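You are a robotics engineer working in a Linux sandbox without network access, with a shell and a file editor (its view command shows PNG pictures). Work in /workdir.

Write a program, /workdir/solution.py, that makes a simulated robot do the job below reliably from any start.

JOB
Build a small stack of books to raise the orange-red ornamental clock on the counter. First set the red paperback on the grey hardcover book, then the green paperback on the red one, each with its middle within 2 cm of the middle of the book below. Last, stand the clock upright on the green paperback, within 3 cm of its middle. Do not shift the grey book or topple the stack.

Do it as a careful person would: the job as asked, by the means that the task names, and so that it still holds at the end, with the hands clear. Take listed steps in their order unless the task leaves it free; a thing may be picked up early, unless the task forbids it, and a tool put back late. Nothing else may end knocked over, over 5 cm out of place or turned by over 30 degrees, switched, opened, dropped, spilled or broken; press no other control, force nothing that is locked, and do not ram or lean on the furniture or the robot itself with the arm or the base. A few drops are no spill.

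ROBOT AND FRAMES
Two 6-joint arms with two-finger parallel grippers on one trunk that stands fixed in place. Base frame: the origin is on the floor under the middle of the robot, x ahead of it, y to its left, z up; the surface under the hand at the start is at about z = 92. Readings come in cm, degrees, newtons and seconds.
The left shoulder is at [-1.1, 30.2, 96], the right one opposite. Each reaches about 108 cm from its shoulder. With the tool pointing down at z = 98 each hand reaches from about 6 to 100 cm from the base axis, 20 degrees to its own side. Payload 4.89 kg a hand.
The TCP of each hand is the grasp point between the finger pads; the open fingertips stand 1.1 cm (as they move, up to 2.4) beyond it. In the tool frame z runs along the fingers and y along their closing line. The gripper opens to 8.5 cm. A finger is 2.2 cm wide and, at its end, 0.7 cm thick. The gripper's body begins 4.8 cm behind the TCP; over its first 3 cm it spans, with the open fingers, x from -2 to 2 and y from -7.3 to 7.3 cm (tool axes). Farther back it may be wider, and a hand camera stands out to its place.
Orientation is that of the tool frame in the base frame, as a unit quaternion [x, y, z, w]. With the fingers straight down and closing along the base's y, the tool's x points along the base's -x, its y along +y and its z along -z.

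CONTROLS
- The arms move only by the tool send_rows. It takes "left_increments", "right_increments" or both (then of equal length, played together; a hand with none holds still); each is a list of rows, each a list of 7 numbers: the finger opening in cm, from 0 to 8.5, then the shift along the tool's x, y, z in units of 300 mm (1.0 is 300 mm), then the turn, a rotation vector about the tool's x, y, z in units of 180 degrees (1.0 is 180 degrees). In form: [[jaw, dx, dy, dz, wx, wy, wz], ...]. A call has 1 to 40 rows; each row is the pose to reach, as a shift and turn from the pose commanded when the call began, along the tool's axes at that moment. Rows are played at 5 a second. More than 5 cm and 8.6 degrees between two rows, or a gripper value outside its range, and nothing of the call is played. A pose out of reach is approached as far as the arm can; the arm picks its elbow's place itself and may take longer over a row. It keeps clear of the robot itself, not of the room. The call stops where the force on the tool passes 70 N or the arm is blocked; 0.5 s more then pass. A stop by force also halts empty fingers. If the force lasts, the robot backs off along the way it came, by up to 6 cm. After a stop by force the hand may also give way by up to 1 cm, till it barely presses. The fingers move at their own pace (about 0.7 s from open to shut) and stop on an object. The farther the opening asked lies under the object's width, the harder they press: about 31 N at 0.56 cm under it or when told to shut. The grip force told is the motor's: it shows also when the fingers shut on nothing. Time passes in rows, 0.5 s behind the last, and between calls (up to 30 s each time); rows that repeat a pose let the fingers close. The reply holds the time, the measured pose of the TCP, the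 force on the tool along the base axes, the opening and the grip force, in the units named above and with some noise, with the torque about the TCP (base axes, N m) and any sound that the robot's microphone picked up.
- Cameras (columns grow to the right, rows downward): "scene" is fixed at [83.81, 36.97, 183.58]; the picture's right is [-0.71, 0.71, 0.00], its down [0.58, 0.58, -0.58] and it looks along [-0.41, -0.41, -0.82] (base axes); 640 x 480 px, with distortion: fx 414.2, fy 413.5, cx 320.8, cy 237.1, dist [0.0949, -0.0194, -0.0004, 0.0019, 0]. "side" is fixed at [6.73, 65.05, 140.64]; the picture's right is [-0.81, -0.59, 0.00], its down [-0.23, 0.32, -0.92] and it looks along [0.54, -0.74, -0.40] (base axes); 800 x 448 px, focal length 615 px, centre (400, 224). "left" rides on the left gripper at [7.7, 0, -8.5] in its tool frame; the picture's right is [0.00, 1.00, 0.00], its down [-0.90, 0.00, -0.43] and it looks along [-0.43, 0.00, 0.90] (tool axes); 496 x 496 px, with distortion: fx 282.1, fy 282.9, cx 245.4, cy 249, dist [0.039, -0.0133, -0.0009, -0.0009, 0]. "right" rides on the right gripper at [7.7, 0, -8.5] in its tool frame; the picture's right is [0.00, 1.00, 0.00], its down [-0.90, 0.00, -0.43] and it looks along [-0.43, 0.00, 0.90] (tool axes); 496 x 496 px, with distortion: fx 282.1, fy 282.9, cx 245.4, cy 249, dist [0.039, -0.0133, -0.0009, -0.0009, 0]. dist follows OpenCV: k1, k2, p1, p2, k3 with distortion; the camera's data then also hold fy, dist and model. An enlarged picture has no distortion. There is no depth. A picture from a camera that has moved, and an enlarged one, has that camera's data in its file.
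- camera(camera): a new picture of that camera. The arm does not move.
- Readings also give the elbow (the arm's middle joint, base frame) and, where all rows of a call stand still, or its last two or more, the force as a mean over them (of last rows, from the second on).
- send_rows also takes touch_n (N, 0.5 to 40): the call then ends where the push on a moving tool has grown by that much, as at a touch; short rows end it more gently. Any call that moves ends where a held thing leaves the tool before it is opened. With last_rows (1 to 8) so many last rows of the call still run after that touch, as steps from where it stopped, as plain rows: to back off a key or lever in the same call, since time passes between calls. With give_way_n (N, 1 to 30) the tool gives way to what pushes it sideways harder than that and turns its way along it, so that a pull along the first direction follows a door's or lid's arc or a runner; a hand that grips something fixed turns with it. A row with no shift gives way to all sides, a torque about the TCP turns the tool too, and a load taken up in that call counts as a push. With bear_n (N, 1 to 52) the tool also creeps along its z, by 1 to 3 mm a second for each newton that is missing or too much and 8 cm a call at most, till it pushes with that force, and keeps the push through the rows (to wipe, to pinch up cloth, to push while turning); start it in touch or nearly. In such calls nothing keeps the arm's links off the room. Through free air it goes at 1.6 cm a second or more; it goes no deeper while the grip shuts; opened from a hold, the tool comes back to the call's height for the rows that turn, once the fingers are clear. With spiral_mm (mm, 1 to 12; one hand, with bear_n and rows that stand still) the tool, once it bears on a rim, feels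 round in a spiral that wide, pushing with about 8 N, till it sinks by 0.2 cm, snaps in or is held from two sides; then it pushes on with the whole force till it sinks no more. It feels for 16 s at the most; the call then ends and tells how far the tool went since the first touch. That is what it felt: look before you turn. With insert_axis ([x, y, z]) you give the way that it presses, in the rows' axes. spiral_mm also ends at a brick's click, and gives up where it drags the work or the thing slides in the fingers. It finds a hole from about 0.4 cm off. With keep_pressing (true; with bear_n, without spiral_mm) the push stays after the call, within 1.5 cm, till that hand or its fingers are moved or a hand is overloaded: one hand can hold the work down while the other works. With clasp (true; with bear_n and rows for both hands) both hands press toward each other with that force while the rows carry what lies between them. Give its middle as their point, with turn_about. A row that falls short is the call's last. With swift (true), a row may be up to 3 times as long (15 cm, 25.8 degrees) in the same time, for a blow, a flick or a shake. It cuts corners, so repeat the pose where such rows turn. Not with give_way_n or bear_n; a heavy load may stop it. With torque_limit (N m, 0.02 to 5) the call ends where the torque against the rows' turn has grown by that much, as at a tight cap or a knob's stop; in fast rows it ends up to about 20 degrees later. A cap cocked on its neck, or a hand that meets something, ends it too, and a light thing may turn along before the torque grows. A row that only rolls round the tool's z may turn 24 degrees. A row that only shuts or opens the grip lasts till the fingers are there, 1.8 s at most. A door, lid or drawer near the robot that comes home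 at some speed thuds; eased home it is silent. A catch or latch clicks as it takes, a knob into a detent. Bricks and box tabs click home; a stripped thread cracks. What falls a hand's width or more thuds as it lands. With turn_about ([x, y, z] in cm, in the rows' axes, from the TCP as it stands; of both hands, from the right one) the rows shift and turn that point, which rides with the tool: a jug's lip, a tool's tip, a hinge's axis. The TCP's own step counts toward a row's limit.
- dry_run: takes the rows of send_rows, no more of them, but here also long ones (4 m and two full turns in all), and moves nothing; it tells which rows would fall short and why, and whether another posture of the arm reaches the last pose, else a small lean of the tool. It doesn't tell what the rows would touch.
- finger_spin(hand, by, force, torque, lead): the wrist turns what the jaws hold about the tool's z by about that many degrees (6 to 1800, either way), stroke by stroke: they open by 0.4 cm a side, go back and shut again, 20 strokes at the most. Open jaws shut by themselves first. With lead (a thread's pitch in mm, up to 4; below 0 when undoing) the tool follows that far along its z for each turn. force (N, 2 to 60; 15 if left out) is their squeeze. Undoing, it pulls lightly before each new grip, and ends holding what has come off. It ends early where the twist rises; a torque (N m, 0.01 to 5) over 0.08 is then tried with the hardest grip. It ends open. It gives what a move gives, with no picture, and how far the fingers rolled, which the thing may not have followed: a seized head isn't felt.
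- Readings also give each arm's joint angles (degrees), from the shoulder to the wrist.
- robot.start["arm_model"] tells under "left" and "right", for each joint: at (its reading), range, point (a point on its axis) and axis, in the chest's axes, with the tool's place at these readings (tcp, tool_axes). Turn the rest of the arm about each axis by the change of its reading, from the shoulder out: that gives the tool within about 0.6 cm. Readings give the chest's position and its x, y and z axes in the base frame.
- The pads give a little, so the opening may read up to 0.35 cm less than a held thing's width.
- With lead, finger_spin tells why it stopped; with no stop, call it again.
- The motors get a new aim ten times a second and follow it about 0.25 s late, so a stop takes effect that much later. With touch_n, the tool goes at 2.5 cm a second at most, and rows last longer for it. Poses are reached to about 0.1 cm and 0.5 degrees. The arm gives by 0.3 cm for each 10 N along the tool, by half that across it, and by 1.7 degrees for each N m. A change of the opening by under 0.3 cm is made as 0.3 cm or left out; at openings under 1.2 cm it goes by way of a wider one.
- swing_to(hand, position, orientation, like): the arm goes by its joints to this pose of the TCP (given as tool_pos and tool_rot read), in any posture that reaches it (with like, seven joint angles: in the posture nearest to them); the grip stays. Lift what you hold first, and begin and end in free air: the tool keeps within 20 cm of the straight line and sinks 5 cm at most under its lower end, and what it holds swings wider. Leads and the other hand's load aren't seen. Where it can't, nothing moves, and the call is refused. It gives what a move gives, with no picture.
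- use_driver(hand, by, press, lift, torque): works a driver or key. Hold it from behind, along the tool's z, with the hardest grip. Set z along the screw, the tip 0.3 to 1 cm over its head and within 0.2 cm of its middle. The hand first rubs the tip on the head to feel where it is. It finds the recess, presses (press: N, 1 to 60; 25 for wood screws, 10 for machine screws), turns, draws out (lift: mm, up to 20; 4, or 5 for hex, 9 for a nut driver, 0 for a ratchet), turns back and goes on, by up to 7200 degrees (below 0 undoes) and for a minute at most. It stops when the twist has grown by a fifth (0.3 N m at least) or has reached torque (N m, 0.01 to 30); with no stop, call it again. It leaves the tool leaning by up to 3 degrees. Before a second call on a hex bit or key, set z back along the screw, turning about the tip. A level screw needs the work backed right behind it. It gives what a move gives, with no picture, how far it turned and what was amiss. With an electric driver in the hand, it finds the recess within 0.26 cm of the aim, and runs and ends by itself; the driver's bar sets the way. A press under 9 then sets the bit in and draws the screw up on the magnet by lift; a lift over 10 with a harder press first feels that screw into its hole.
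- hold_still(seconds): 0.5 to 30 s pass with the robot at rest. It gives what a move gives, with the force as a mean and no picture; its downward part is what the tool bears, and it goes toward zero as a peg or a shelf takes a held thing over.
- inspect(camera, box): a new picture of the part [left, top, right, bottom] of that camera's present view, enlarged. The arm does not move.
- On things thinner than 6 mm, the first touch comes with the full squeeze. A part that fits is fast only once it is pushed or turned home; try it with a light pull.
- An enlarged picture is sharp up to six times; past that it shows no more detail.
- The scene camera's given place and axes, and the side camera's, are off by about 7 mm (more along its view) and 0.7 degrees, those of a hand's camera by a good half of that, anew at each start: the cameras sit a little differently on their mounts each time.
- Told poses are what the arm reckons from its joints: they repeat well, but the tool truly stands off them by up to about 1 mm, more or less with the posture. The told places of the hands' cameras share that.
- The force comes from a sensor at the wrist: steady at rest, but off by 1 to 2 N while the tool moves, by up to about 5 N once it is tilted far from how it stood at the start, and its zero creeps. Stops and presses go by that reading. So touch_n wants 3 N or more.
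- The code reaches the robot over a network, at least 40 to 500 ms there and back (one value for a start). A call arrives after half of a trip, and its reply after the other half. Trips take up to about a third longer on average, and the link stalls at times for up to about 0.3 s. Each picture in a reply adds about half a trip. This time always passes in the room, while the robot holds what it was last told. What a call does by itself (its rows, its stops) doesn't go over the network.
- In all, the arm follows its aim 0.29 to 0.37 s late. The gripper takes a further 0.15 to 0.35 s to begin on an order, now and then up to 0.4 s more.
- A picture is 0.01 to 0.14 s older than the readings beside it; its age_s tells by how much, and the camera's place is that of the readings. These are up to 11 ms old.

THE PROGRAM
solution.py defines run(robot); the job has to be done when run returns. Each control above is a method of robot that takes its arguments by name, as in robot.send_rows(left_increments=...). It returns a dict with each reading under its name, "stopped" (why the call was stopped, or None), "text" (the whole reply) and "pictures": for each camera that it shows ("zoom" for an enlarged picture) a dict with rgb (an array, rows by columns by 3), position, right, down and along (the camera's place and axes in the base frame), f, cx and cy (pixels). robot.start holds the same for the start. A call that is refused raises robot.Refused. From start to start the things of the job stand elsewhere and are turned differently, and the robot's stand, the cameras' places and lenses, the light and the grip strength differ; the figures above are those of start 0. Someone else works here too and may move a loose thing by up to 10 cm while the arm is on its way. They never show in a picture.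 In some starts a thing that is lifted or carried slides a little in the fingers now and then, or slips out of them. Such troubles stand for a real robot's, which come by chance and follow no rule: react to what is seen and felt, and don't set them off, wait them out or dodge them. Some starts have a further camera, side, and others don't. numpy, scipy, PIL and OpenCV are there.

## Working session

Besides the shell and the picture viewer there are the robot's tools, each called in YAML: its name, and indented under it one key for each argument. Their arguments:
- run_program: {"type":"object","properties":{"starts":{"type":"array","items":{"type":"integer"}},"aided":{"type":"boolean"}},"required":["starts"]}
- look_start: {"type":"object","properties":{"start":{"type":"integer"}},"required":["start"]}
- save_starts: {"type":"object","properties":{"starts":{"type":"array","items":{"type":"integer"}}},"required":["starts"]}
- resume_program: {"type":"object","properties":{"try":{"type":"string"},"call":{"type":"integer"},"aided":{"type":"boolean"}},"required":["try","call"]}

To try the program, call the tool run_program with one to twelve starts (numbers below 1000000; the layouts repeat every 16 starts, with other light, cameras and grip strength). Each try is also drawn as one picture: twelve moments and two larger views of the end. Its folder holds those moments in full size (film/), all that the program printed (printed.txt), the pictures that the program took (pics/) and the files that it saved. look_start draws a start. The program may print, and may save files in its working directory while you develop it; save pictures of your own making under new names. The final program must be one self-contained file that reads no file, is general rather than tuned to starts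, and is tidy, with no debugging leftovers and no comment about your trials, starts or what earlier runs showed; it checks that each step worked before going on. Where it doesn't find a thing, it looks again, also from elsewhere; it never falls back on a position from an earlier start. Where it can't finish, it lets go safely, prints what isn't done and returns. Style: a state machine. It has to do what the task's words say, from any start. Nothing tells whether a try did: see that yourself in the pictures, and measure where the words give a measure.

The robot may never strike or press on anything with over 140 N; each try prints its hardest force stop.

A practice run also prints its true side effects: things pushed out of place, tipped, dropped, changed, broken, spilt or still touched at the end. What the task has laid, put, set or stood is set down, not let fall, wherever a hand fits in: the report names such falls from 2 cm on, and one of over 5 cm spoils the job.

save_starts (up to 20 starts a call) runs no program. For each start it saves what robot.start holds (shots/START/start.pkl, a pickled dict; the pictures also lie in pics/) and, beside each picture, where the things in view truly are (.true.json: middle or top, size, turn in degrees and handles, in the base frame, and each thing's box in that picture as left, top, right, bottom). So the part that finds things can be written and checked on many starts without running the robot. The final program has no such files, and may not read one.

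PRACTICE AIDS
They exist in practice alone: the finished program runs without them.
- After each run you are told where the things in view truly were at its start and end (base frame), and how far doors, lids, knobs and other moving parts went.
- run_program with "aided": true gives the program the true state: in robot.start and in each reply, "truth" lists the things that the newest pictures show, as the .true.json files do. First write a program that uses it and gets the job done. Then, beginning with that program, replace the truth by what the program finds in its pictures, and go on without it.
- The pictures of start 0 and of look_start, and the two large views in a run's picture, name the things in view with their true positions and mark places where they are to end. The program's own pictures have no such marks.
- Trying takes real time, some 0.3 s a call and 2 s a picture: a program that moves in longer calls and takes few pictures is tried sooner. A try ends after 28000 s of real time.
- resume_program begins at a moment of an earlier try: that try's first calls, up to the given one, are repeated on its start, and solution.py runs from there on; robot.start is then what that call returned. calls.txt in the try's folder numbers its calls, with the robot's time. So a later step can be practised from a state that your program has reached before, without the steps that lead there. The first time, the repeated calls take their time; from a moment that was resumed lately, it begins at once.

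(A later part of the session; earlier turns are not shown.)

```bash
cd /workdir/dev; cat p1_geom.py p2_arm.py p5_robot.py
```

```text
"""Stack the red and the green paperback on the grey hardcover and stand the clock on top.

Lengths are in cm and angles in degrees; a pose is a 4x4 matrix in the base frame.

The things are found by fitting their outlines to the pictures.  A standing book and the clock
are taken by their thickness with one hand; a lying book is wider than the jaws, so both hands
clasp it.  A state machine looks at the scene after every step and chooses the first step that
is not done yet, which also makes up for things that were moved or have slipped.
"""
import enum
import itertools
import math

import cv2
import numpy as np
from scipy.spatial.transform import Rotation

HANDS = ("left", "right")
AHEAD, LEFT, UP = np.eye(3)
COUNTER = 92.0
LOWER_TOPS = (COUNTER - 4, COUNTER - 8, COUNTER - 12)
OPEN = 8.5
CARRY_GAP = 2.0
CAMERA_PLACE = np.array([7.7, 0.0, -8.5])
CAMERA_AXES = np.column_stack([[0, 1, 0], [-0.90158, 0, -0.43261], [-0.43261, 0, 0.90158]])


# ------------------------------------------------------------------------------------ geometry

def unit(v):
    v = np.asarray(v, float)
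    return v / np.maximum(np.linalg.norm(v, axis=-1, keepdims=True), 1e-9)


def level(v):
    """The horizontal part of a vector."""
    return np.asarray(v, float) * [1, 1, 0]


def sin(degrees):
    return np.sin(np.radians(degrees))


def cos(degrees):
    return np.cos(np.radians(degrees))


def angle(a, b):
    return math.degrees(math.acos(np.clip(unit(a) @ unit(b), -1, 1)))


def turn(axis, degrees):
    return Rotation.from_rotvec(unit(axis) * math.radians(degrees)).as_matrix()


def axes(z, y):
    """The rotation whose z axis is z and whose y axis is nearest to y."""
    z = unit(z)
    y = unit(y - z * (y @ z))
    return np.column_stack([np.cross(y, z), y, z])


def pose(place, rotation):
    result = np.eye(4)
    result[:3, :3] = rotation
    result[:3, 3] = place
    return result


def moved(start, shift):
    return pose(start[:3, 3] + shift, start[:3, :3])


def turned(start, rotation, about):
    return pose(about + rotation @ (start[:3, 3] - about), rotation @ start[:3, :3])


def to_base(frame, points):
    return points @ frame[:3, :3].T + frame[:3, 3]


def to_frame(frame, points):
    return (points - frame[:3, 3]) @ frame[:3, :3]


def apart(a, b):
    """Distance and angle between two poses."""
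    trace = np.sum(a[:3, :3] * b[:3, :3])
    return (float(np.linalg.norm(a[:3, 3] - b[:3, 3])),
            math.degrees(math.acos(np.clip((trace - 1) / 2, -1, 1))))


def near(a, b):
    distance, rotation = apart(a, b)
    return distance < 1.5 and rotation < 5


def between(a, b, count):
    """Evenly spaced poses from a to b, without a."""
    share = np.arange(1, count + 1)[:, None] / count
    vector = Rotation.from_matrix(a[:3, :3].T @ b[:3, :3]).as_rotvec()
    poses = np.tile(np.eye(4), (count, 1, 1))
    poses[:, :3, :3] = a[:3, :3] @ Rotation.from_rotvec(share * vector).as_matrix()
    poses[:, :3, 3] = a[:3, 3] + share * (b[:3, 3] - a[:3, 3])
    return poses


def line(waypoints, step=2.0, swing=5.0):
    """Poses along straight lines through the waypoints, without the first one."""
    parts = []
    for a, b in zip(waypoints, waypoints[1:]):
        distance, rotation = apart(a, b)
        parts.append(between(a, b, max(1, math.ceil(distance / step), math.ceil(rotation / swing))))
    return np.concatenate(parts)


def lines(starts, goals, step=2.0):
    """Straight paths of equal length for one or both hands."""
    gaps = [apart(starts[hand], goal) for hand, goal in goals.items()]
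    count = max(1, *(math.ceil(max(distance / step, rotation / 5)) for distance, rotation in gaps))
    return {hand: between(starts[hand], goal, count) for hand, goal in goals.items()}


def ball_gaps(a, b):
    """For each row, the least gap between two sets of balls given as (centres, radii)."""
    squares = (np.sum(a[0] ** 2, -1)[:, :, None] + np.sum(b[0] ** 2, -1)[:, None]
               - 2 * a[0] @ b[0].transpose(0, 2, 1))
    return (np.sqrt(np.maximum(squares, 0)) - a[1][:, None] - b[1]).min((1, 2))


def box_distance(frame, half, points):
    """Signed distance of points from a box."""
    beyond = np.abs(to_frame(frame, points)) - half
    return np.linalg.norm(np.maximum(beyond, 0), axis=-1) + np.minimum(beyond.max(-1), 0)


def fingertip(opening):
    """How far the fingertips stand beyond the TCP."""
    return float(np.interp(opening, [0, 3, 5, 6.5, OPEN], [2.4, 2.35, 2.1, 1.8, 1.1]))


def camera_pose(eye, target, roll):
    """The tool pose at which its camera looks from eye at target, rolled about that line."""
    along = unit(target - eye)
    right = turn(along, roll) @ unit(np.cross(along, UP))
    rotation = np.column_stack([right, np.cross(along, right), along]) @ CAMERA_AXES.T
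    return pose(eye - rotation @ CAMERA_PLACE, rotation)


# ---------------------------------------------------------------------------------------- arms

class Arm:
    """Kinematics of one arm (elbow up, wrist down) and its body as a set of balls."""

    TURNING = [0, 1, 3, 4, 5, 6]
    WRIST, FORE, UPPER = 21, 32, 41  # the first ball of each of these parts

    def __init__(self, hand, start):
        model = start["arm_model"][hand]
        points = np.array(model["point"]) + start["chest position"]
        tcp = np.array(model["tcp"]) + start["chest position"]
        joint_axes = np.array(model["axis"])
        self.side = 1.0 if hand == "left" else -1.0
        self.limits = np.array(model["range"], float)[self.TURNING]
        self.base = points[0]
        inward = -self.side * joint_axes[1]
        self.shoulder = (points[1] - self.base) @ inward
        self.elbow = (points[3] - self.base) @ inward
        self.offset = (points[5] - self.base) @ inward
        self.upper = np.linalg.norm(np.cross(points[3] - points[1], inward))
        self.fore = np.linalg.norm(np.cross(points[4] - points[3], inward))
        self.wrist = abs((points[6] - points[5]) @ joint_axes[5])
        self.tool = abs((tcp - points[5]) @ joint_axes[6])

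    def _plane(self, heading):
        zero = np.zeros_like(heading)
        out = np.stack([cos(heading), sin(heading), zero], -1)
        return out, self.side * np.stack([sin(heading), -cos(heading), zero], -1)

    def _chain(self, joints):
        q = [joints[:, [i]] for i in range(6)]
        out, inward = self._plane(-self.side * joints[:, 0])
        elbow = self.base + self.upper * (sin(q[1]) * out + cos(q[1]) * UP)
        wrist = elbow + self.fore * (sin(q[1] + q[2]) * out + cos(q[1] + q[2]) * UP)
        pitch = q[1] + q[2] - q[3]
        link = cos(pitch) * out - sin(pitch) * UP
        z = -(cos(pitch) * UP + sin(pitch) * out) * sin(q[4]) + inward * cos(q[4])
        x = -link * cos(q[5]) + self.side * np.cross(z, link) * sin(q[5])
        tool = np.tile(np.eye(4), (len(joints), 1, 1))
        tool[:, :3, :3] = np.stack([x, np.cross(z, x), z], -1)
        tool[:, :3, 3] = wrist + self.offset * inward + self.wrist * link + self.tool * z
        return inward, elbow, wrist, link, tool

    def poses(self, joints):
        return self._chain(np.atleast_2d(joints))[-1]

    def joints(self, poses):
        """Joint angles for tool poses; nan where a pose is not comfortably in reach."""
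        poses = np.asarray(poses).reshape(-1, 4, 4)
        x, z = poses[:, :3, 0], poses[:, :3, 2]
        centre = poses[:, :3, 3] - self.tool * z - self.base
        with np.errstate(invalid="ignore"):
            aside = np.arcsin(self.offset / np.hypot(centre[:, 0], centre[:, 1]))
            heading = np.degrees(np.arctan2(centre[:, 1], centre[:, 0]) + self.side * aside)
            out, inward = self._plane(heading)
            yaw = np.degrees(np.arccos(np.sum(z * inward, -1)))
            pitch = np.degrees(np.arctan2(-np.sum(z * out, -1), -z[:, 2]))
            link = cos(pitch)[:, None] * out - sin(pitch)[:, None] * UP
            wrist = centre - self.wrist * link
            far, high = np.sum(wrist * out, -1), wrist[:, 2]
            elbow = np.degrees(np.arccos((far ** 2 + high ** 2 - self.upper ** 2 - self.fore ** 2)
                                         / (2 * self.upper * self.fore)))
            lean = np.degrees(np.arctan2(far, high) - np.arctan2(
                self.fore * sin(elbow), self.upper + self.fore * cos(elbow)))
            roll = np.degrees(np.arctan2(self.side * np.sum(x * np.cross(z, link), -1),
                                         -np.sum(x * link, -1)))
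            joints = np.stack([-self.side * heading, lean, elbow, lean + elbow - pitch, yaw, roll], -1)
            fine = (np.all((joints > self.limits[:, 0] + 4) & (joints < self.limits[:, 1] - 4), -1)
                    & (elbow > 14) & (np.abs(yaw - 90) < 68) & (np.degrees(aside) < 50))
        joints[~fine] = np.nan
        return joints

    def follow(self, poses):
        """Joint angles along a path, or None if the arm cannot follow it in one sweep."""
        joints = self.joints(poses)
        if np.isnan(joints).any() or (len(joints) > 1 and np.abs(np.diff(joints, axis=0)).max() > 30):
            return None
        return joints

    @staticmethod
    def gripper(opening):
        """Balls (x, y, z, radius) in the tool frame; the first twelve are the fingers."""
        tip, pad = fingertip(opening), opening / 2
        balls = [(x, s * (pad + 0.35), tip - back, 0.55)
                 for s in (-1, 1) for x in (-0.55, 0.55) for back in (0.55, 1.7, 2.9)]
        for s in (-1, 1):
            balls += [(0, s * (pad + 1.5), tip - 5.3, 1.7), (0, s * (4.3 + 0.13 * opening), -7.5, 1.9)]
        return np.array(balls + [(0, 0, -7.4, 2.6), (0, 0, -11, 4.0), (-3, 0, -10, 2.4),
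                                 (8.2, 0, -9.6, 2.2), (5.5, 0, -11.5, 2.0)])

    def balls(self, joints, opening):
        """Centres (pose, ball, 3) and radii of the body: the gripper first, the shoulder last."""
        inward, elbow, wrist, link, tool = self._chain(np.atleast_2d(joints))
        gripper = self.gripper(opening)
        centres = [np.einsum("nij,bj->nbi", tool[:, :3, :3], gripper[:, :3]) + tool[:, None, :3, 3]]
        radii = [gripper[:, 3]]
        bend = wrist + self.offset * inward
        head = bend + self.wrist * link
        shoulder = self.base + self.shoulder * inward
        limbs = [(head + 10 * tool[:, :3, 2], head - 2 * tool[:, :3, 2], 4.2, 4),
                 (head, bend - link, 4.2, 3),
                 (bend, wrist - inward, 4.3, 4),
                 (wrist + self.elbow * inward, elbow + self.elbow * inward, 4.2, 9),
                 (elbow + 3 * inward, elbow + (self.shoulder + 1) * inward, 6.0, 3),
                 (elbow + self.shoulder * inward, shoulder, 5.5, 8),
                 (shoulder, self.base + 0 * inward, 6.3, 3)]
        for a, b, radius, count in limbs:
            centres.append(a[:, None] + np.linspace(0, 1, count)[:, None] * (b - a)[:, None])
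            radii.append(np.full(count, radius))
        return np.concatenate(centres, 1), np.concatenate(radii)


# --------------------------------------------------------------------------------------- robot

class Setback(Exception):
    """A step did not go as planned."""


class Body:
    """The robot: its newest readings, its moves and its pictures."""

    def __init__(self, robot):
        self.robot, self.reading = robot, robot.start
        self.arms = {hand: Arm(hand, robot.start) for hand in HANDS}
        self.cameras = list(robot.start["pictures"])
        self.jaws = dict.fromkeys(HANDS, OPEN)

    def tool(self, hand):
        rotation = Rotation.from_quat(self.reading[f"{hand}_tool_rot"]).as_matrix()
        return pose(self.reading[f"{hand}_tool_pos"], rotation)

    def joints(self, hand):
        return np.array(self.reading[f"{hand}_joint angles"])[Arm.TURNING]

    def width(self, hand):
        return self.reading[f"{hand}_grip_width"]

    def force(self, hand):
        return np.array(self.reading[f"{hand}_force"])

    def balls(self, hand):
        centres, radii = self.arms[hand].balls(self.joints(hand), self.width(hand))
        gripper = to_base(self.tool(hand), Arm.gripper(self.width(hand))[:, :3])
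        return np.concatenate([gripper, centres[0, len(gripper):]]), radii

    def views(self, pictures):
        balls = [np.concatenate(part) for part in zip(*map(self.balls, HANDS))]
        return [View(picture, camera in HANDS, balls) for camera, picture in pictures.items()]

    def look(self):
        return self.views({camera: self.robot.camera(camera=camera)["pictures"][camera] for camera in self.cameras})

    def play(self, paths, **options):
        """Move the hands along paths of equal length; gives why they stopped early, or None."""
        for first in range(0, max(map(len, paths.values())), 40):
            rows = {}
            for hand, path in paths.items():
                steps = np.linalg.inv(self.tool(hand)) @ np.asarray(path[first:first + 40])
                rows[f"{hand}_increments"] = np.column_stack([
                    np.full(len(steps), self.jaws[hand]), steps[:, :3, 3] / 30,
                    Rotation.from_matrix(steps[:, :3, :3]).as_rotvec() / math.pi]).tolist()
            self.reading = self.robot.send_rows(**rows, **options)
            if self.reading["stopped"]:
                return self.reading["stopped"]
        return None

    def move(self, goals, step=2.0, **options):
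        """Move the hands together along straight lines."""
        return self.play(lines({hand: self.tool(hand) for hand in goals}, goals, step), **options)

    def set_jaws(self, hand, opening):
        self.jaws[hand] = opening
        self.play({hand: [self.tool(hand)] * 3})

    def shortfall(self, goals):
        return max(apart(self.tool(hand), goal)[0] for hand, goal in goals.items())


class Room:
    """Ways for the arms that keep clear of the counter, the things and each other."""

    def __init__(self, body, scene):
        self.body, self.scene = body, scene

    def joints(self, paths):
        return {hand: self.body.arms[hand].joints(path) for hand, path in paths.items()}

    def gaps(self, paths, opening, spared=(), held=None, sag=0.0, alone=False):
        """For each row of some paths of joint angles, the least gap to the things and the idle arm.

        It is -inf where a pose is out of reach or the arms would meet the counter or themselves.
        The spared things may be touched; held has the poses of the first one while it is carried,
        and it needs room to slide down by sag.
        """
        arms, things = self.body.arms, self.scene.others(*spared)
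        moving, fine = [], True
        for hand, joints in paths.items():
            centres, radii = arms[hand].balls(np.nan_to_num(joints), opening)
            heights = centres[..., 2] - radii - self.scene.ground(centres)
            fine = (fine & ~np.isnan(joints[:, 0]) & (heights[:, :Arm.UPPER].min(1) > 0.2)
                    & (ball_gaps((centres[:, :Arm.WRIST], radii[:Arm.WRIST]),
                                 (centres[:, Arm.FORE:], radii[Arm.FORE:])) > 1))
            moving.append((centres, radii))
        if len(moving) == 2:
            fine &= ball_gaps(*moving) > 1.5
        gaps = [np.full(len(fine), 10.0)]
        if held is not None:
            points = np.einsum("nij,bj->nbi", held[:, :3, :3], SHAPES[spared[0]].shell) + held[:, None, :3, 3]
            moving += [(points - drop * UP, np.zeros(points.shape[1])) for drop in {0.0, sag}]
            gaps.append(points[..., 2].min(1) - COUNTER)
        for centres, radii in moving:
            gaps += [(SHAPES[name].distance(frame, centres) - radii).min(1) for name, frame in things.items()]
            for hand in HANDS:
                if hand not in paths and not alone:
                    idle, sizes = self.body.balls(hand)
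                    gaps.append(ball_gaps((centres, radii), (idle[None], sizes)) - 1)
        return np.where(fine, np.min(gaps, 0), -math.inf)

    def strain(self, paths, opening, spared):
        """A cost for working along paths: tight gaps, awkward joints, reaching past or round the things."""
        joints = {hand: self.body.arms[hand].follow(path) for hand, path in paths.items()}
        if any(angles is None for angles in joints.values()):
            return math.inf
        gap = self.gaps(joints, opening, spared, alone=True).min()
        if gap < 0.45:
            return math.inf
        farthest = max(to_base(frame, SHAPES[name].corners)[:, 0].max() for name, frame in self.scene.frames.items())
        cost = 12 * max(0.0, 2.5 - gap)
        for hand, angles in joints.items():
            arm = self.body.arms[hand]
            centres, radii = arm.balls(angles, opening)
            cost += 2 * max(0.0, (centres[..., 0] + radii).max() - farthest)
            cost += max(0.0, (-arm.side * centres[..., 1]).max() - 15)
            cost += 0.6 * max(0.0, 35 - angles[:, 2].min()) + 0.4 * max(0.0, np.abs(angles[:, 4] - 90).max() - 45)
        return cost

    def swing(self, starts, goals):
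        """The largest turn of a joint between two sets of tool poses."""
        turns = [np.diff(self.body.arms[hand].joints([starts[hand], goal]), axis=0) for hand, goal in goals.items()]
        return np.nan_to_num(np.abs(turns), nan=360).max()

    def free_way(self, hand, goal, opening):
        """The cheapest safe path of an empty hand to a pose, or None."""
        arm, here = self.body.arms[hand], self.body.tool(hand)
        ends = np.array([self.body.joints(hand), arm.joints(goal)[0]])
        if np.isnan(ends).any():
            return None
        inward = [unit(level(arm.base - end[:3, 3])) for end in (here, goal)]
        best, way = math.inf, None
        for rise, pull in ((0, 0), (5, 0), (10, 0), (8, 10), (18, 0), (16, 16), (26, 12)):
            raised = [arm.joints(moved(end, rise * UP + pull * back))[0] for end, back in zip((here, goal), inward)]
            for stops in ([raised[:1], raised[1:], raised] if rise else [[]]):
                joints = np.array([ends[0], *stops, ends[1]])
                if np.isnan(joints).any():
                    continue
                joints = np.concatenate([ends[:1]] + [np.linspace(a, b, 2 + int(np.abs(b - a).max() / 4))[1:]
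                                                      for a, b in zip(joints, joints[1:])])
                gaps = self.gaps({hand: joints}, max(opening, self.body.width(hand)))
                cost = len(joints) + 3 * np.sum(np.maximum(4 - gaps[1:], 0) ** 2)
                if gaps[1:].min() > max(-1.0, min(1.0, gaps[0] - 0.3)) and cost < best:
                    best, way = cost, line([here, *arm.poses(joints)[1:-1], goal], 4, 7.5)
        return way

    def carrying_way(self, name, grip, start, goal, alone=False):
        """The poses of a low, clear path for a held thing, or None."""
        direct = line([start, goal], 1.5, 4)
        aside = unit(np.cross(UP, goal[:3, 3] - start[:3, 3]))
        rises, best, way = np.arange(0.0, 26.0), math.inf, None
        for detour in (0, 10, -10, 20, -20):
            middle = moved(direct[len(direct) // 2], detour * aside)
            poses = np.concatenate([[start], line([start, middle, goal], 1.5, 4) if detour else direct])
            grid = np.tile(poses, (len(rises), 1, 1))
            grid[:, 2, 3] += np.repeat(rises, len(poses))
            gaps = self.gaps(self.joints(grip.at(grid)), grip.width, [name], grid, grip.SAG, alone)
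            gaps = gaps.reshape(len(rises), -1)
            if not np.all(np.any(gaps > CARRY_GAP, 0)):
                continue
            index = np.arange(len(poses))
            needed = rises[np.argmax(gaps > CARRY_GAP, 0)]
            rise = np.max(needed - 1.5 * np.maximum(np.abs(index[:, None] - index) - 1, 0), 1)
            poses[:, 2, 3] += rise
            path = np.concatenate([[start], poses, [goal]])
            cost = len(path) + 2 * rise.max()
            if cost < best and all(self.body.arms[hand].follow(tools) is not None for hand, tools in grip.at(path).items()):
                best, way = cost, path
            if best < len(direct) + 20:
                break
        return way

    def sliding_way(self, name, goal):
        """The poses of a book that slides straight to goal, or None if it would push something."""
        poses = np.concatenate([[self.scene.frames[name]], line([self.scene.frames[name], goal], 0.5, 2)])
        points = np.einsum("nij,bj->nbi", poses[:, :3, :3], SHAPES[name].shell) + poses[:, None, :3, 3]
        gaps = np.array([SHAPES[other].distance(frame, points).min(1) for other, frame in self.scene.others(name).items()])
        return poses if np.all(gaps > np.minimum(gaps[:, :1] - 0.2, 1.0)) else None

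    def lookout(self, hand, target, offset, course):
        """The handiest tool pose whose camera looks at a target from about that offset, or None.

        It keeps clear of the other arm along its course.
        """
        poses = np.array([camera_pose(target + turn(UP, swing) @ offset, target, roll)
                          for swing in (0, 20, -20) for roll in range(90, 271, 30)])
        joints = self.body.arms[hand].joints(poses)
        costs = (np.abs(joints - self.body.joints(hand)).max(1) + np.abs(joints[:, 4] - 90)
                 + np.repeat([0, 60, 60], len(poses) // 3))
        costs[self.gaps({hand: joints}, OPEN, alone=True) < 4] = math.inf
        for other, angles in self.joints(course).items():
            centres, radii = self.body.arms[other].balls(np.nan_to_num(angles), OPEN)
            swept = centres.reshape(1, -1, 3), np.tile(radii, len(centres))
            costs[ball_gaps(self.body.arms[hand].balls(np.nan_to_num(joints), OPEN), swept) < 5] = math.inf
        return poses[costs.argmin()] if np.isfinite(costs).any() else None
```

```bash
cd /workdir/dev; cat p4_scene.py; cat tail_dev.py
```

```text
# --------------------------------------------------------------------------------------- scene

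def slant(frame):
    """How far a thing is from resting squarely on one of its faces."""
    return math.degrees(math.acos(min(1.0, np.abs(frame[2, :3]).max())))


def squared(name, frame, floor):
    """The nearest pose in which a thing rests squarely on a top at the height floor."""
    index = np.abs(frame[2, :3]).argmax()
    upward = frame[:3, index] * np.sign(frame[2, index])
    rotation = turn(np.cross(upward, UP), angle(upward, UP)) @ frame[:3, :3]
    return pose(level(frame[:3, 3]) + (floor + SHAPES[name].half[index]) * UP, rotation)


def lies_flat(frame):
    return abs(frame[2, 2]) > cos(5)


class Scene:
    """Where the things are, as far as the pictures tell."""

    SURE, FOUND = 0.75, 0.52

    def __init__(self):
        self.frames, self.doubts, self.last = {}, {}, {}

    def others(self, *names):
        return {other: frame for other, frame in self.frames.items() if other not in names}

    def missing(self):
        return [name for name in SHAPES if name not in self.frames]

    def awry(self, name):
        """Whether a thing leans, or lies lower than the counter."""
        return slant(self.frames[name]) > 5 or SHAPES[name].bottom(self.frames[name]) < COUNTER - 2

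    def ground(self, points):
        """The height of the top under some points: the counter's, but lower round a thing that lies lower."""
        heights = np.full(points.shape[:-1], COUNTER)
        for name, frame in self.frames.items():
            bottom = SHAPES[name].bottom(frame)
            if bottom < COUNTER - 2:
                heights[np.linalg.norm(level(points - frame[:3, 3]), axis=-1) < 35] = bottom
        return heights

    def covers(self, upper, lower):
        """Whether one thing is, at least in part, over another."""
        points = to_base(self.frames[upper], 0.9 * SHAPES[upper].points)
        frame = self.frames[lower]
        sunk = level(points) + frame[2, 3] * UP
        return bool(np.any((SHAPES[lower].distance(frame, sunk) < 0)
                           & (points[:, 2] > SHAPES[lower].top(frame) - 0.5))) and lies_flat(frame)

    def loads(self, name):
        return [other for other in self.others(name) if self.covers(other, name)]

    def offset(self, name, below):
        """How far a thing's middle is from that of the book it rests on; inf if it does not."""
        if name not in self.frames or below not in self.frames:
            return math.inf
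        frame, under = self.frames[name], self.frames[below]
        right_way_up = frame[2, 0] > cos(5) if name == "clock" else lies_flat(frame)
        if not (right_way_up and lies_flat(under)
                and abs(SHAPES[name].bottom(frame) - SHAPES[below].top(under)) < 1):
            return math.inf
        return float(np.linalg.norm(level(frame[:3, 3] - under[:3, 3])))

    def put(self, name, frame, doubt=10.0):
        """Note where a thing should be after the robot has handled it."""
        self.frames[name], self.last[name], self.doubts[name] = frame, frame, doubt

    def check_held(self, name, frame, grip, views):
        """Find a held thing where the hands should have it, or else where it may have slid to."""
        self.put(name, frame, 0.6)
        others = self.others(name)
        pivot = np.mean([tool[:3, 3] for tool in grip.at(frame).values()], 0)
        joint = pose(pivot, frame[:3, :3] @ axes(grip.across, np.ones(3)))
        fit = Fit(name, frame, views, others, 2.5, Fit.HELD, joint)
        if fit.quality < self.SURE:
            guesses = [moved(turned(frame, turn(joint[:3, 2], spin), pivot), joint[:3, :2] @ shift)
                       for spin in (0, 30, -30) for shift in itertools.product(range(-4, 5, 2), repeat=2)]
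            slid = max((Fit(name, guess, views, others, 2.0, Fit.LOOSE, joint) for guess in guesses),
                       key=lambda fit: fit.merit)
            fit = slid if slid.merit > fit.merit + 0.08 else fit
        if fit.quality > self.FOUND:
            self._accept(name, fit)

    def update(self, views, held=None):
        """Follow each thing from where it was, from the top down, and search for those that are missing."""
        for name in sorted(self.others(held), key=lambda name: -self.frames[name][2, 3]):
            self._follow(name, views, held)
        while self._find(views, held) or self._find(views, held, LOWER_TOPS):
            pass

    def _find(self, views, held, floors=None):
        """Take the missing things that show beyond doubt, or else the likeliest; tells whether there were any."""
        found, missing = {}, self.missing()
        for name in missing:
            fit = self._search(name, views, floors or self._floors(name, held))
            if fit and fit.quality > self.SURE and fit.score > 100:
                self._accept(name, fit)
            elif fit and fit.score > 40:
                found[name] = fit
        found = {name: fit for name, fit in found.items() if self._possible(name, fit.frame)}
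        if found:
            self._accept(*max(found.items(), key=lambda item: item[1].merit))
        return self.missing() != missing

    def _follow(self, name, views, held):
        """Keep a thing where it was unless the pictures clearly favour another place."""
        frame, loads = self.frames[name], self.loads(name)
        fit = Fit(name, frame, views, self.others(name), 2.0, Fit.RESTING if slant(frame) < 1 else Fit.FREE)
        if fit.quality < self.SURE or (loads and name != "grey") or self.awry(name):
            lower = SHAPES[name].bottom(frame) < COUNTER - 2
            rival = self._search(name, views, LOWER_TOPS if lower else self._floors(name, held))
            if (rival and rival.score > max(fit.score, 0) + 20
                    and (rival.quality > fit.quality + 0.12 or rival.score > 2 * fit.score + 30)):
                fit = rival
        if fit.quality > self.FOUND and fit.seen > 20:
            self._accept(name, fit)
        elif fit.score < -20 and not loads:
            del self.frames[name]

    def _accept(self, name, fit):
        """Take a fit; where it agrees with the pose so far, weigh the two by their doubts."""
        frame, doubt = fit.frame, fit.doubt
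        if name in self.frames:
            distance, rotation = apart(self.frames[name], frame)
            if distance < 2.5 * math.hypot(doubt, self.doubts[name]) and rotation < 4 + 5 * doubt:
                share = round(20 * self.doubts[name] ** 3 / (self.doubts[name] ** 3 + doubt ** 3))
                frame = between(self.frames[name], frame, 20)[share - 1] if share else self.frames[name]
                doubt = min(doubt, self.doubts[name])
        self.put(name, frame, doubt)

    def _floors(self, name, held):
        return [COUNTER] + [SHAPES[other].top(frame) for other, frame in self.others(name).items()
                            if other not in (held, "clock") and name != "grey" and lies_flat(frame)]

    def _possible(self, name, frame):
        """Whether a thing can be there: not inside another, and not in the air."""
        shape = SHAPES[name]
        points = to_base(frame, np.concatenate([shape.points, 0.6 * shape.points, 0.2 * shape.points]))
        gap = min((SHAPES[key].distance(other, points).min() for key, other in self.others(name).items()),
                  default=math.inf)
        return gap > -1.2 and (shape.bottom(frame) < COUNTER + 1.5 or gap < 1.5)

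    def _guesses(self, name, views, floors):
        """Where a thing may be: as the pictures suggest, or a little off its last place, any way up."""
        guess, reach = (tinted_guesses, 3.0) if SHAPES[name].tint else (plain_guesses, 1.2)
        last = self.last.get(name)
        for floor in floors:
            for frame in guess(name, views, self.others(name), floor):
                if last is None or apart(frame, last)[0] < 30:
                    yield frame, reach
        if last is not None and lies_flat(last):
            flips = [np.eye(3)] + [turn(axis, 180) for axis in np.eye(3) if SHAPES[name].tint]
            for flip, x, y in itertools.product(flips, (0, 3, -3), (0, 3, -3)):
                yield last @ pose([x, y, 0], flip), 1.6

    def _search(self, name, views, floors):
        """The best fit of a thing that rests or leans on a top at one of these heights, or None."""
        def rank(fit):
            return fit.score - 0.1 * apart(fit.frame, self.last.get(name, fit.frame))[1]

        others = self.others(name)
        fits = [Fit(name, frame, views, others, reach) for frame, reach in self._guesses(name, views, floors)]
        best = max((fit for fit in fits if self._possible(name, fit.frame)), key=rank, default=None)
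        fits.sort(key=lambda fit: -fit.merit)
        for start in [] if name == "grey" or (best and best.quality > self.SURE) else fits[:4]:
            fit = Fit(name, start.frame, views, others, 3.0, Fit.FREE)
            bottom, lead = SHAPES[name].bottom(fit.frame), 25
            if slant(fit.frame) < 6:
                floor = bottom if max(floors) < COUNTER else min(floors, key=lambda floor: abs(floor - bottom))
                fit, lead = Fit(name, squared(name, fit.frame, floor), views, others, 1.5), 0
            else:
                tilted = (Fit(name, fit.frame @ pose(np.zeros(3), turn(axis, 18)), views, others, 2.0, Fit.FREE)
                          for axis in (AHEAD, -AHEAD, LEFT, -LEFT))
                fit = max([fit, *tilted], key=rank)
            if self._possible(name, fit.frame) and (not best or rank(fit) > rank(best) + lead):
                best = fit
        return best if best and best.quality > self.FOUND else None


import time as _time
_LOG = []
def _log(*a):
    open('log.txt', 'a').write(' '.join(map(str, a)) + '\n')
_print = print
def print(*a):
    _log(*a); _print(*a)
_TRUTH = {}
def _truth(r):
    t = r.get('truth') or []
    for x in t:
        if 'size' in x:
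            n = {(3.4,11):'red',(3.2,16):'grey',(3.0,11):'green',(12.6,4.8):'clock'}.get(tuple(x['size'][:2]))
            if n: _TRUTH[n] = x
class _Spy:
    def __init__(s, robot):
        s._r = robot; s.start = robot.start; s.Refused = robot.Refused; s.n = 0; _TRUTH.clear(); _truth(robot.start)
    def __getattr__(s, k):
        f = getattr(s._r, k)
        def g(**a):
            r = f(**a); s.n += 1; _truth(r)
            if k != 'camera':
                hs = [h for h in HANDS if h + '_increments' in a]
                ex = [l for l in r['text'].split('\n') if l and not l.startswith(('left_', 'right_', 'left joints', 'right joints', 't:', 'chest', 'stopped'))]
                _log(f"  #{s.n} t{r['t']} rows {len(a[hs[0] + '_increments']) if hs else ''}", *(f"{h[0]}{r[h + '_tool_pos']} F{r[h + '_force']} w{r[h + '_grip_width']}" for h in hs), (r['stopped'] or '')[:110], ex or '')
            return r
        return g
_FITS = {}
_fit0 = Fit.__init__
def _fit(s, name, *a, **k):
    _fit0(s, name, *a, **k); _FITS[id(s.frame)] = s
Fit.__init__ = _fit
_acc0 = Scene._accept
_ACC = {}
def _acc(s, name, fit):
    _ACC[name] = fit; _acc0(s, name, fit)
Scene._accept = _acc
_see0 = Job._see
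def _see(s, views):
    import pickle, copy
    s._k = getattr(s, '_k', -1) + 1
    pickle.dump(dict(frames=dict(s.scene.frames), doubts=dict(s.scene.doubts), held=s.name if s.holding else None, truth=dict(_TRUTH),
        grip=s.grip and (type(s.grip).__name__, dict(s.grip.tools), s.grip.across), thing=s.grip.thing(s.body) if s.holding else None,
        balls=[np.concatenate(p) for p in zip(*map(s.body.balls, HANDS))]), open(f'see{s._k}.pkl', 'wb'))
    t0 = _time.process_time(); _FITS.clear(); _ACC.clear(); _see0(s, views); out = []
    for n in SHAPES:
        F = s.scene.frames.get(n)
        if F is None: out.append(f'{n} MISSING best {max([f.quality for f in _FITS.values() if f.shape is SHAPES[n]], default=0):.2f}'); continue
        f = _ACC.get(n) or _FITS.get(id(F)); q = f'q{f.quality:.2f}/{f.seen:.0f} d{f.doubt:.2f}' if f else 'kept(%s)' % ','.join(f'{f.quality:.2f}/{f.seen:.0f}' for f in _FITS.values() if f.shape is SHAPES[n])
        e = ' e(%.1f %.1f %.1f)' % tuple(F[:3, 3] - _TRUTH[n]['centre']) if n in _TRUTH else ''
        out.append('%s (%.1f %.1f %.1f) s%.0f %s%s' % (n, *F[:3, 3], slant(F), q, e))
    _log(f'  see{s._k} #{s.body.robot.n} {_time.process_time() - t0:.1f}s', ' | '.join(out))
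    if s.holding: _log('     in hand', *(np.round(t[:3, 3], 1) for t in s.grip.tools.values()), *(np.round(t[:3, 2], 2) for t in s.grip.tools.values()))
Job._see = _see
def _wrap(n):
    f = getattr(Job, n)
    def g(s):
        t0 = _time.process_time(); _log(n.upper(), s.name); r = f(s)
        if n == 'choose' and r == State.APPROACH:
            _log('   plan %.1fs' % (_time.process_time() - t0), s.name, s.below, type(s.grip).__name__, list(s.grip.tools), 'cost', s.grip.cost, s.way_up and s.way_up[1:], *(np.round(t[:3, 2], 2) for t in s.grip.at(s.scene.frames[s.name]).values()))
        return r
    setattr(Job, n, g)
for _s in State: _wrap(_s.name.lower())
def run(robot):
    Job(_Spy(robot)).run()
```

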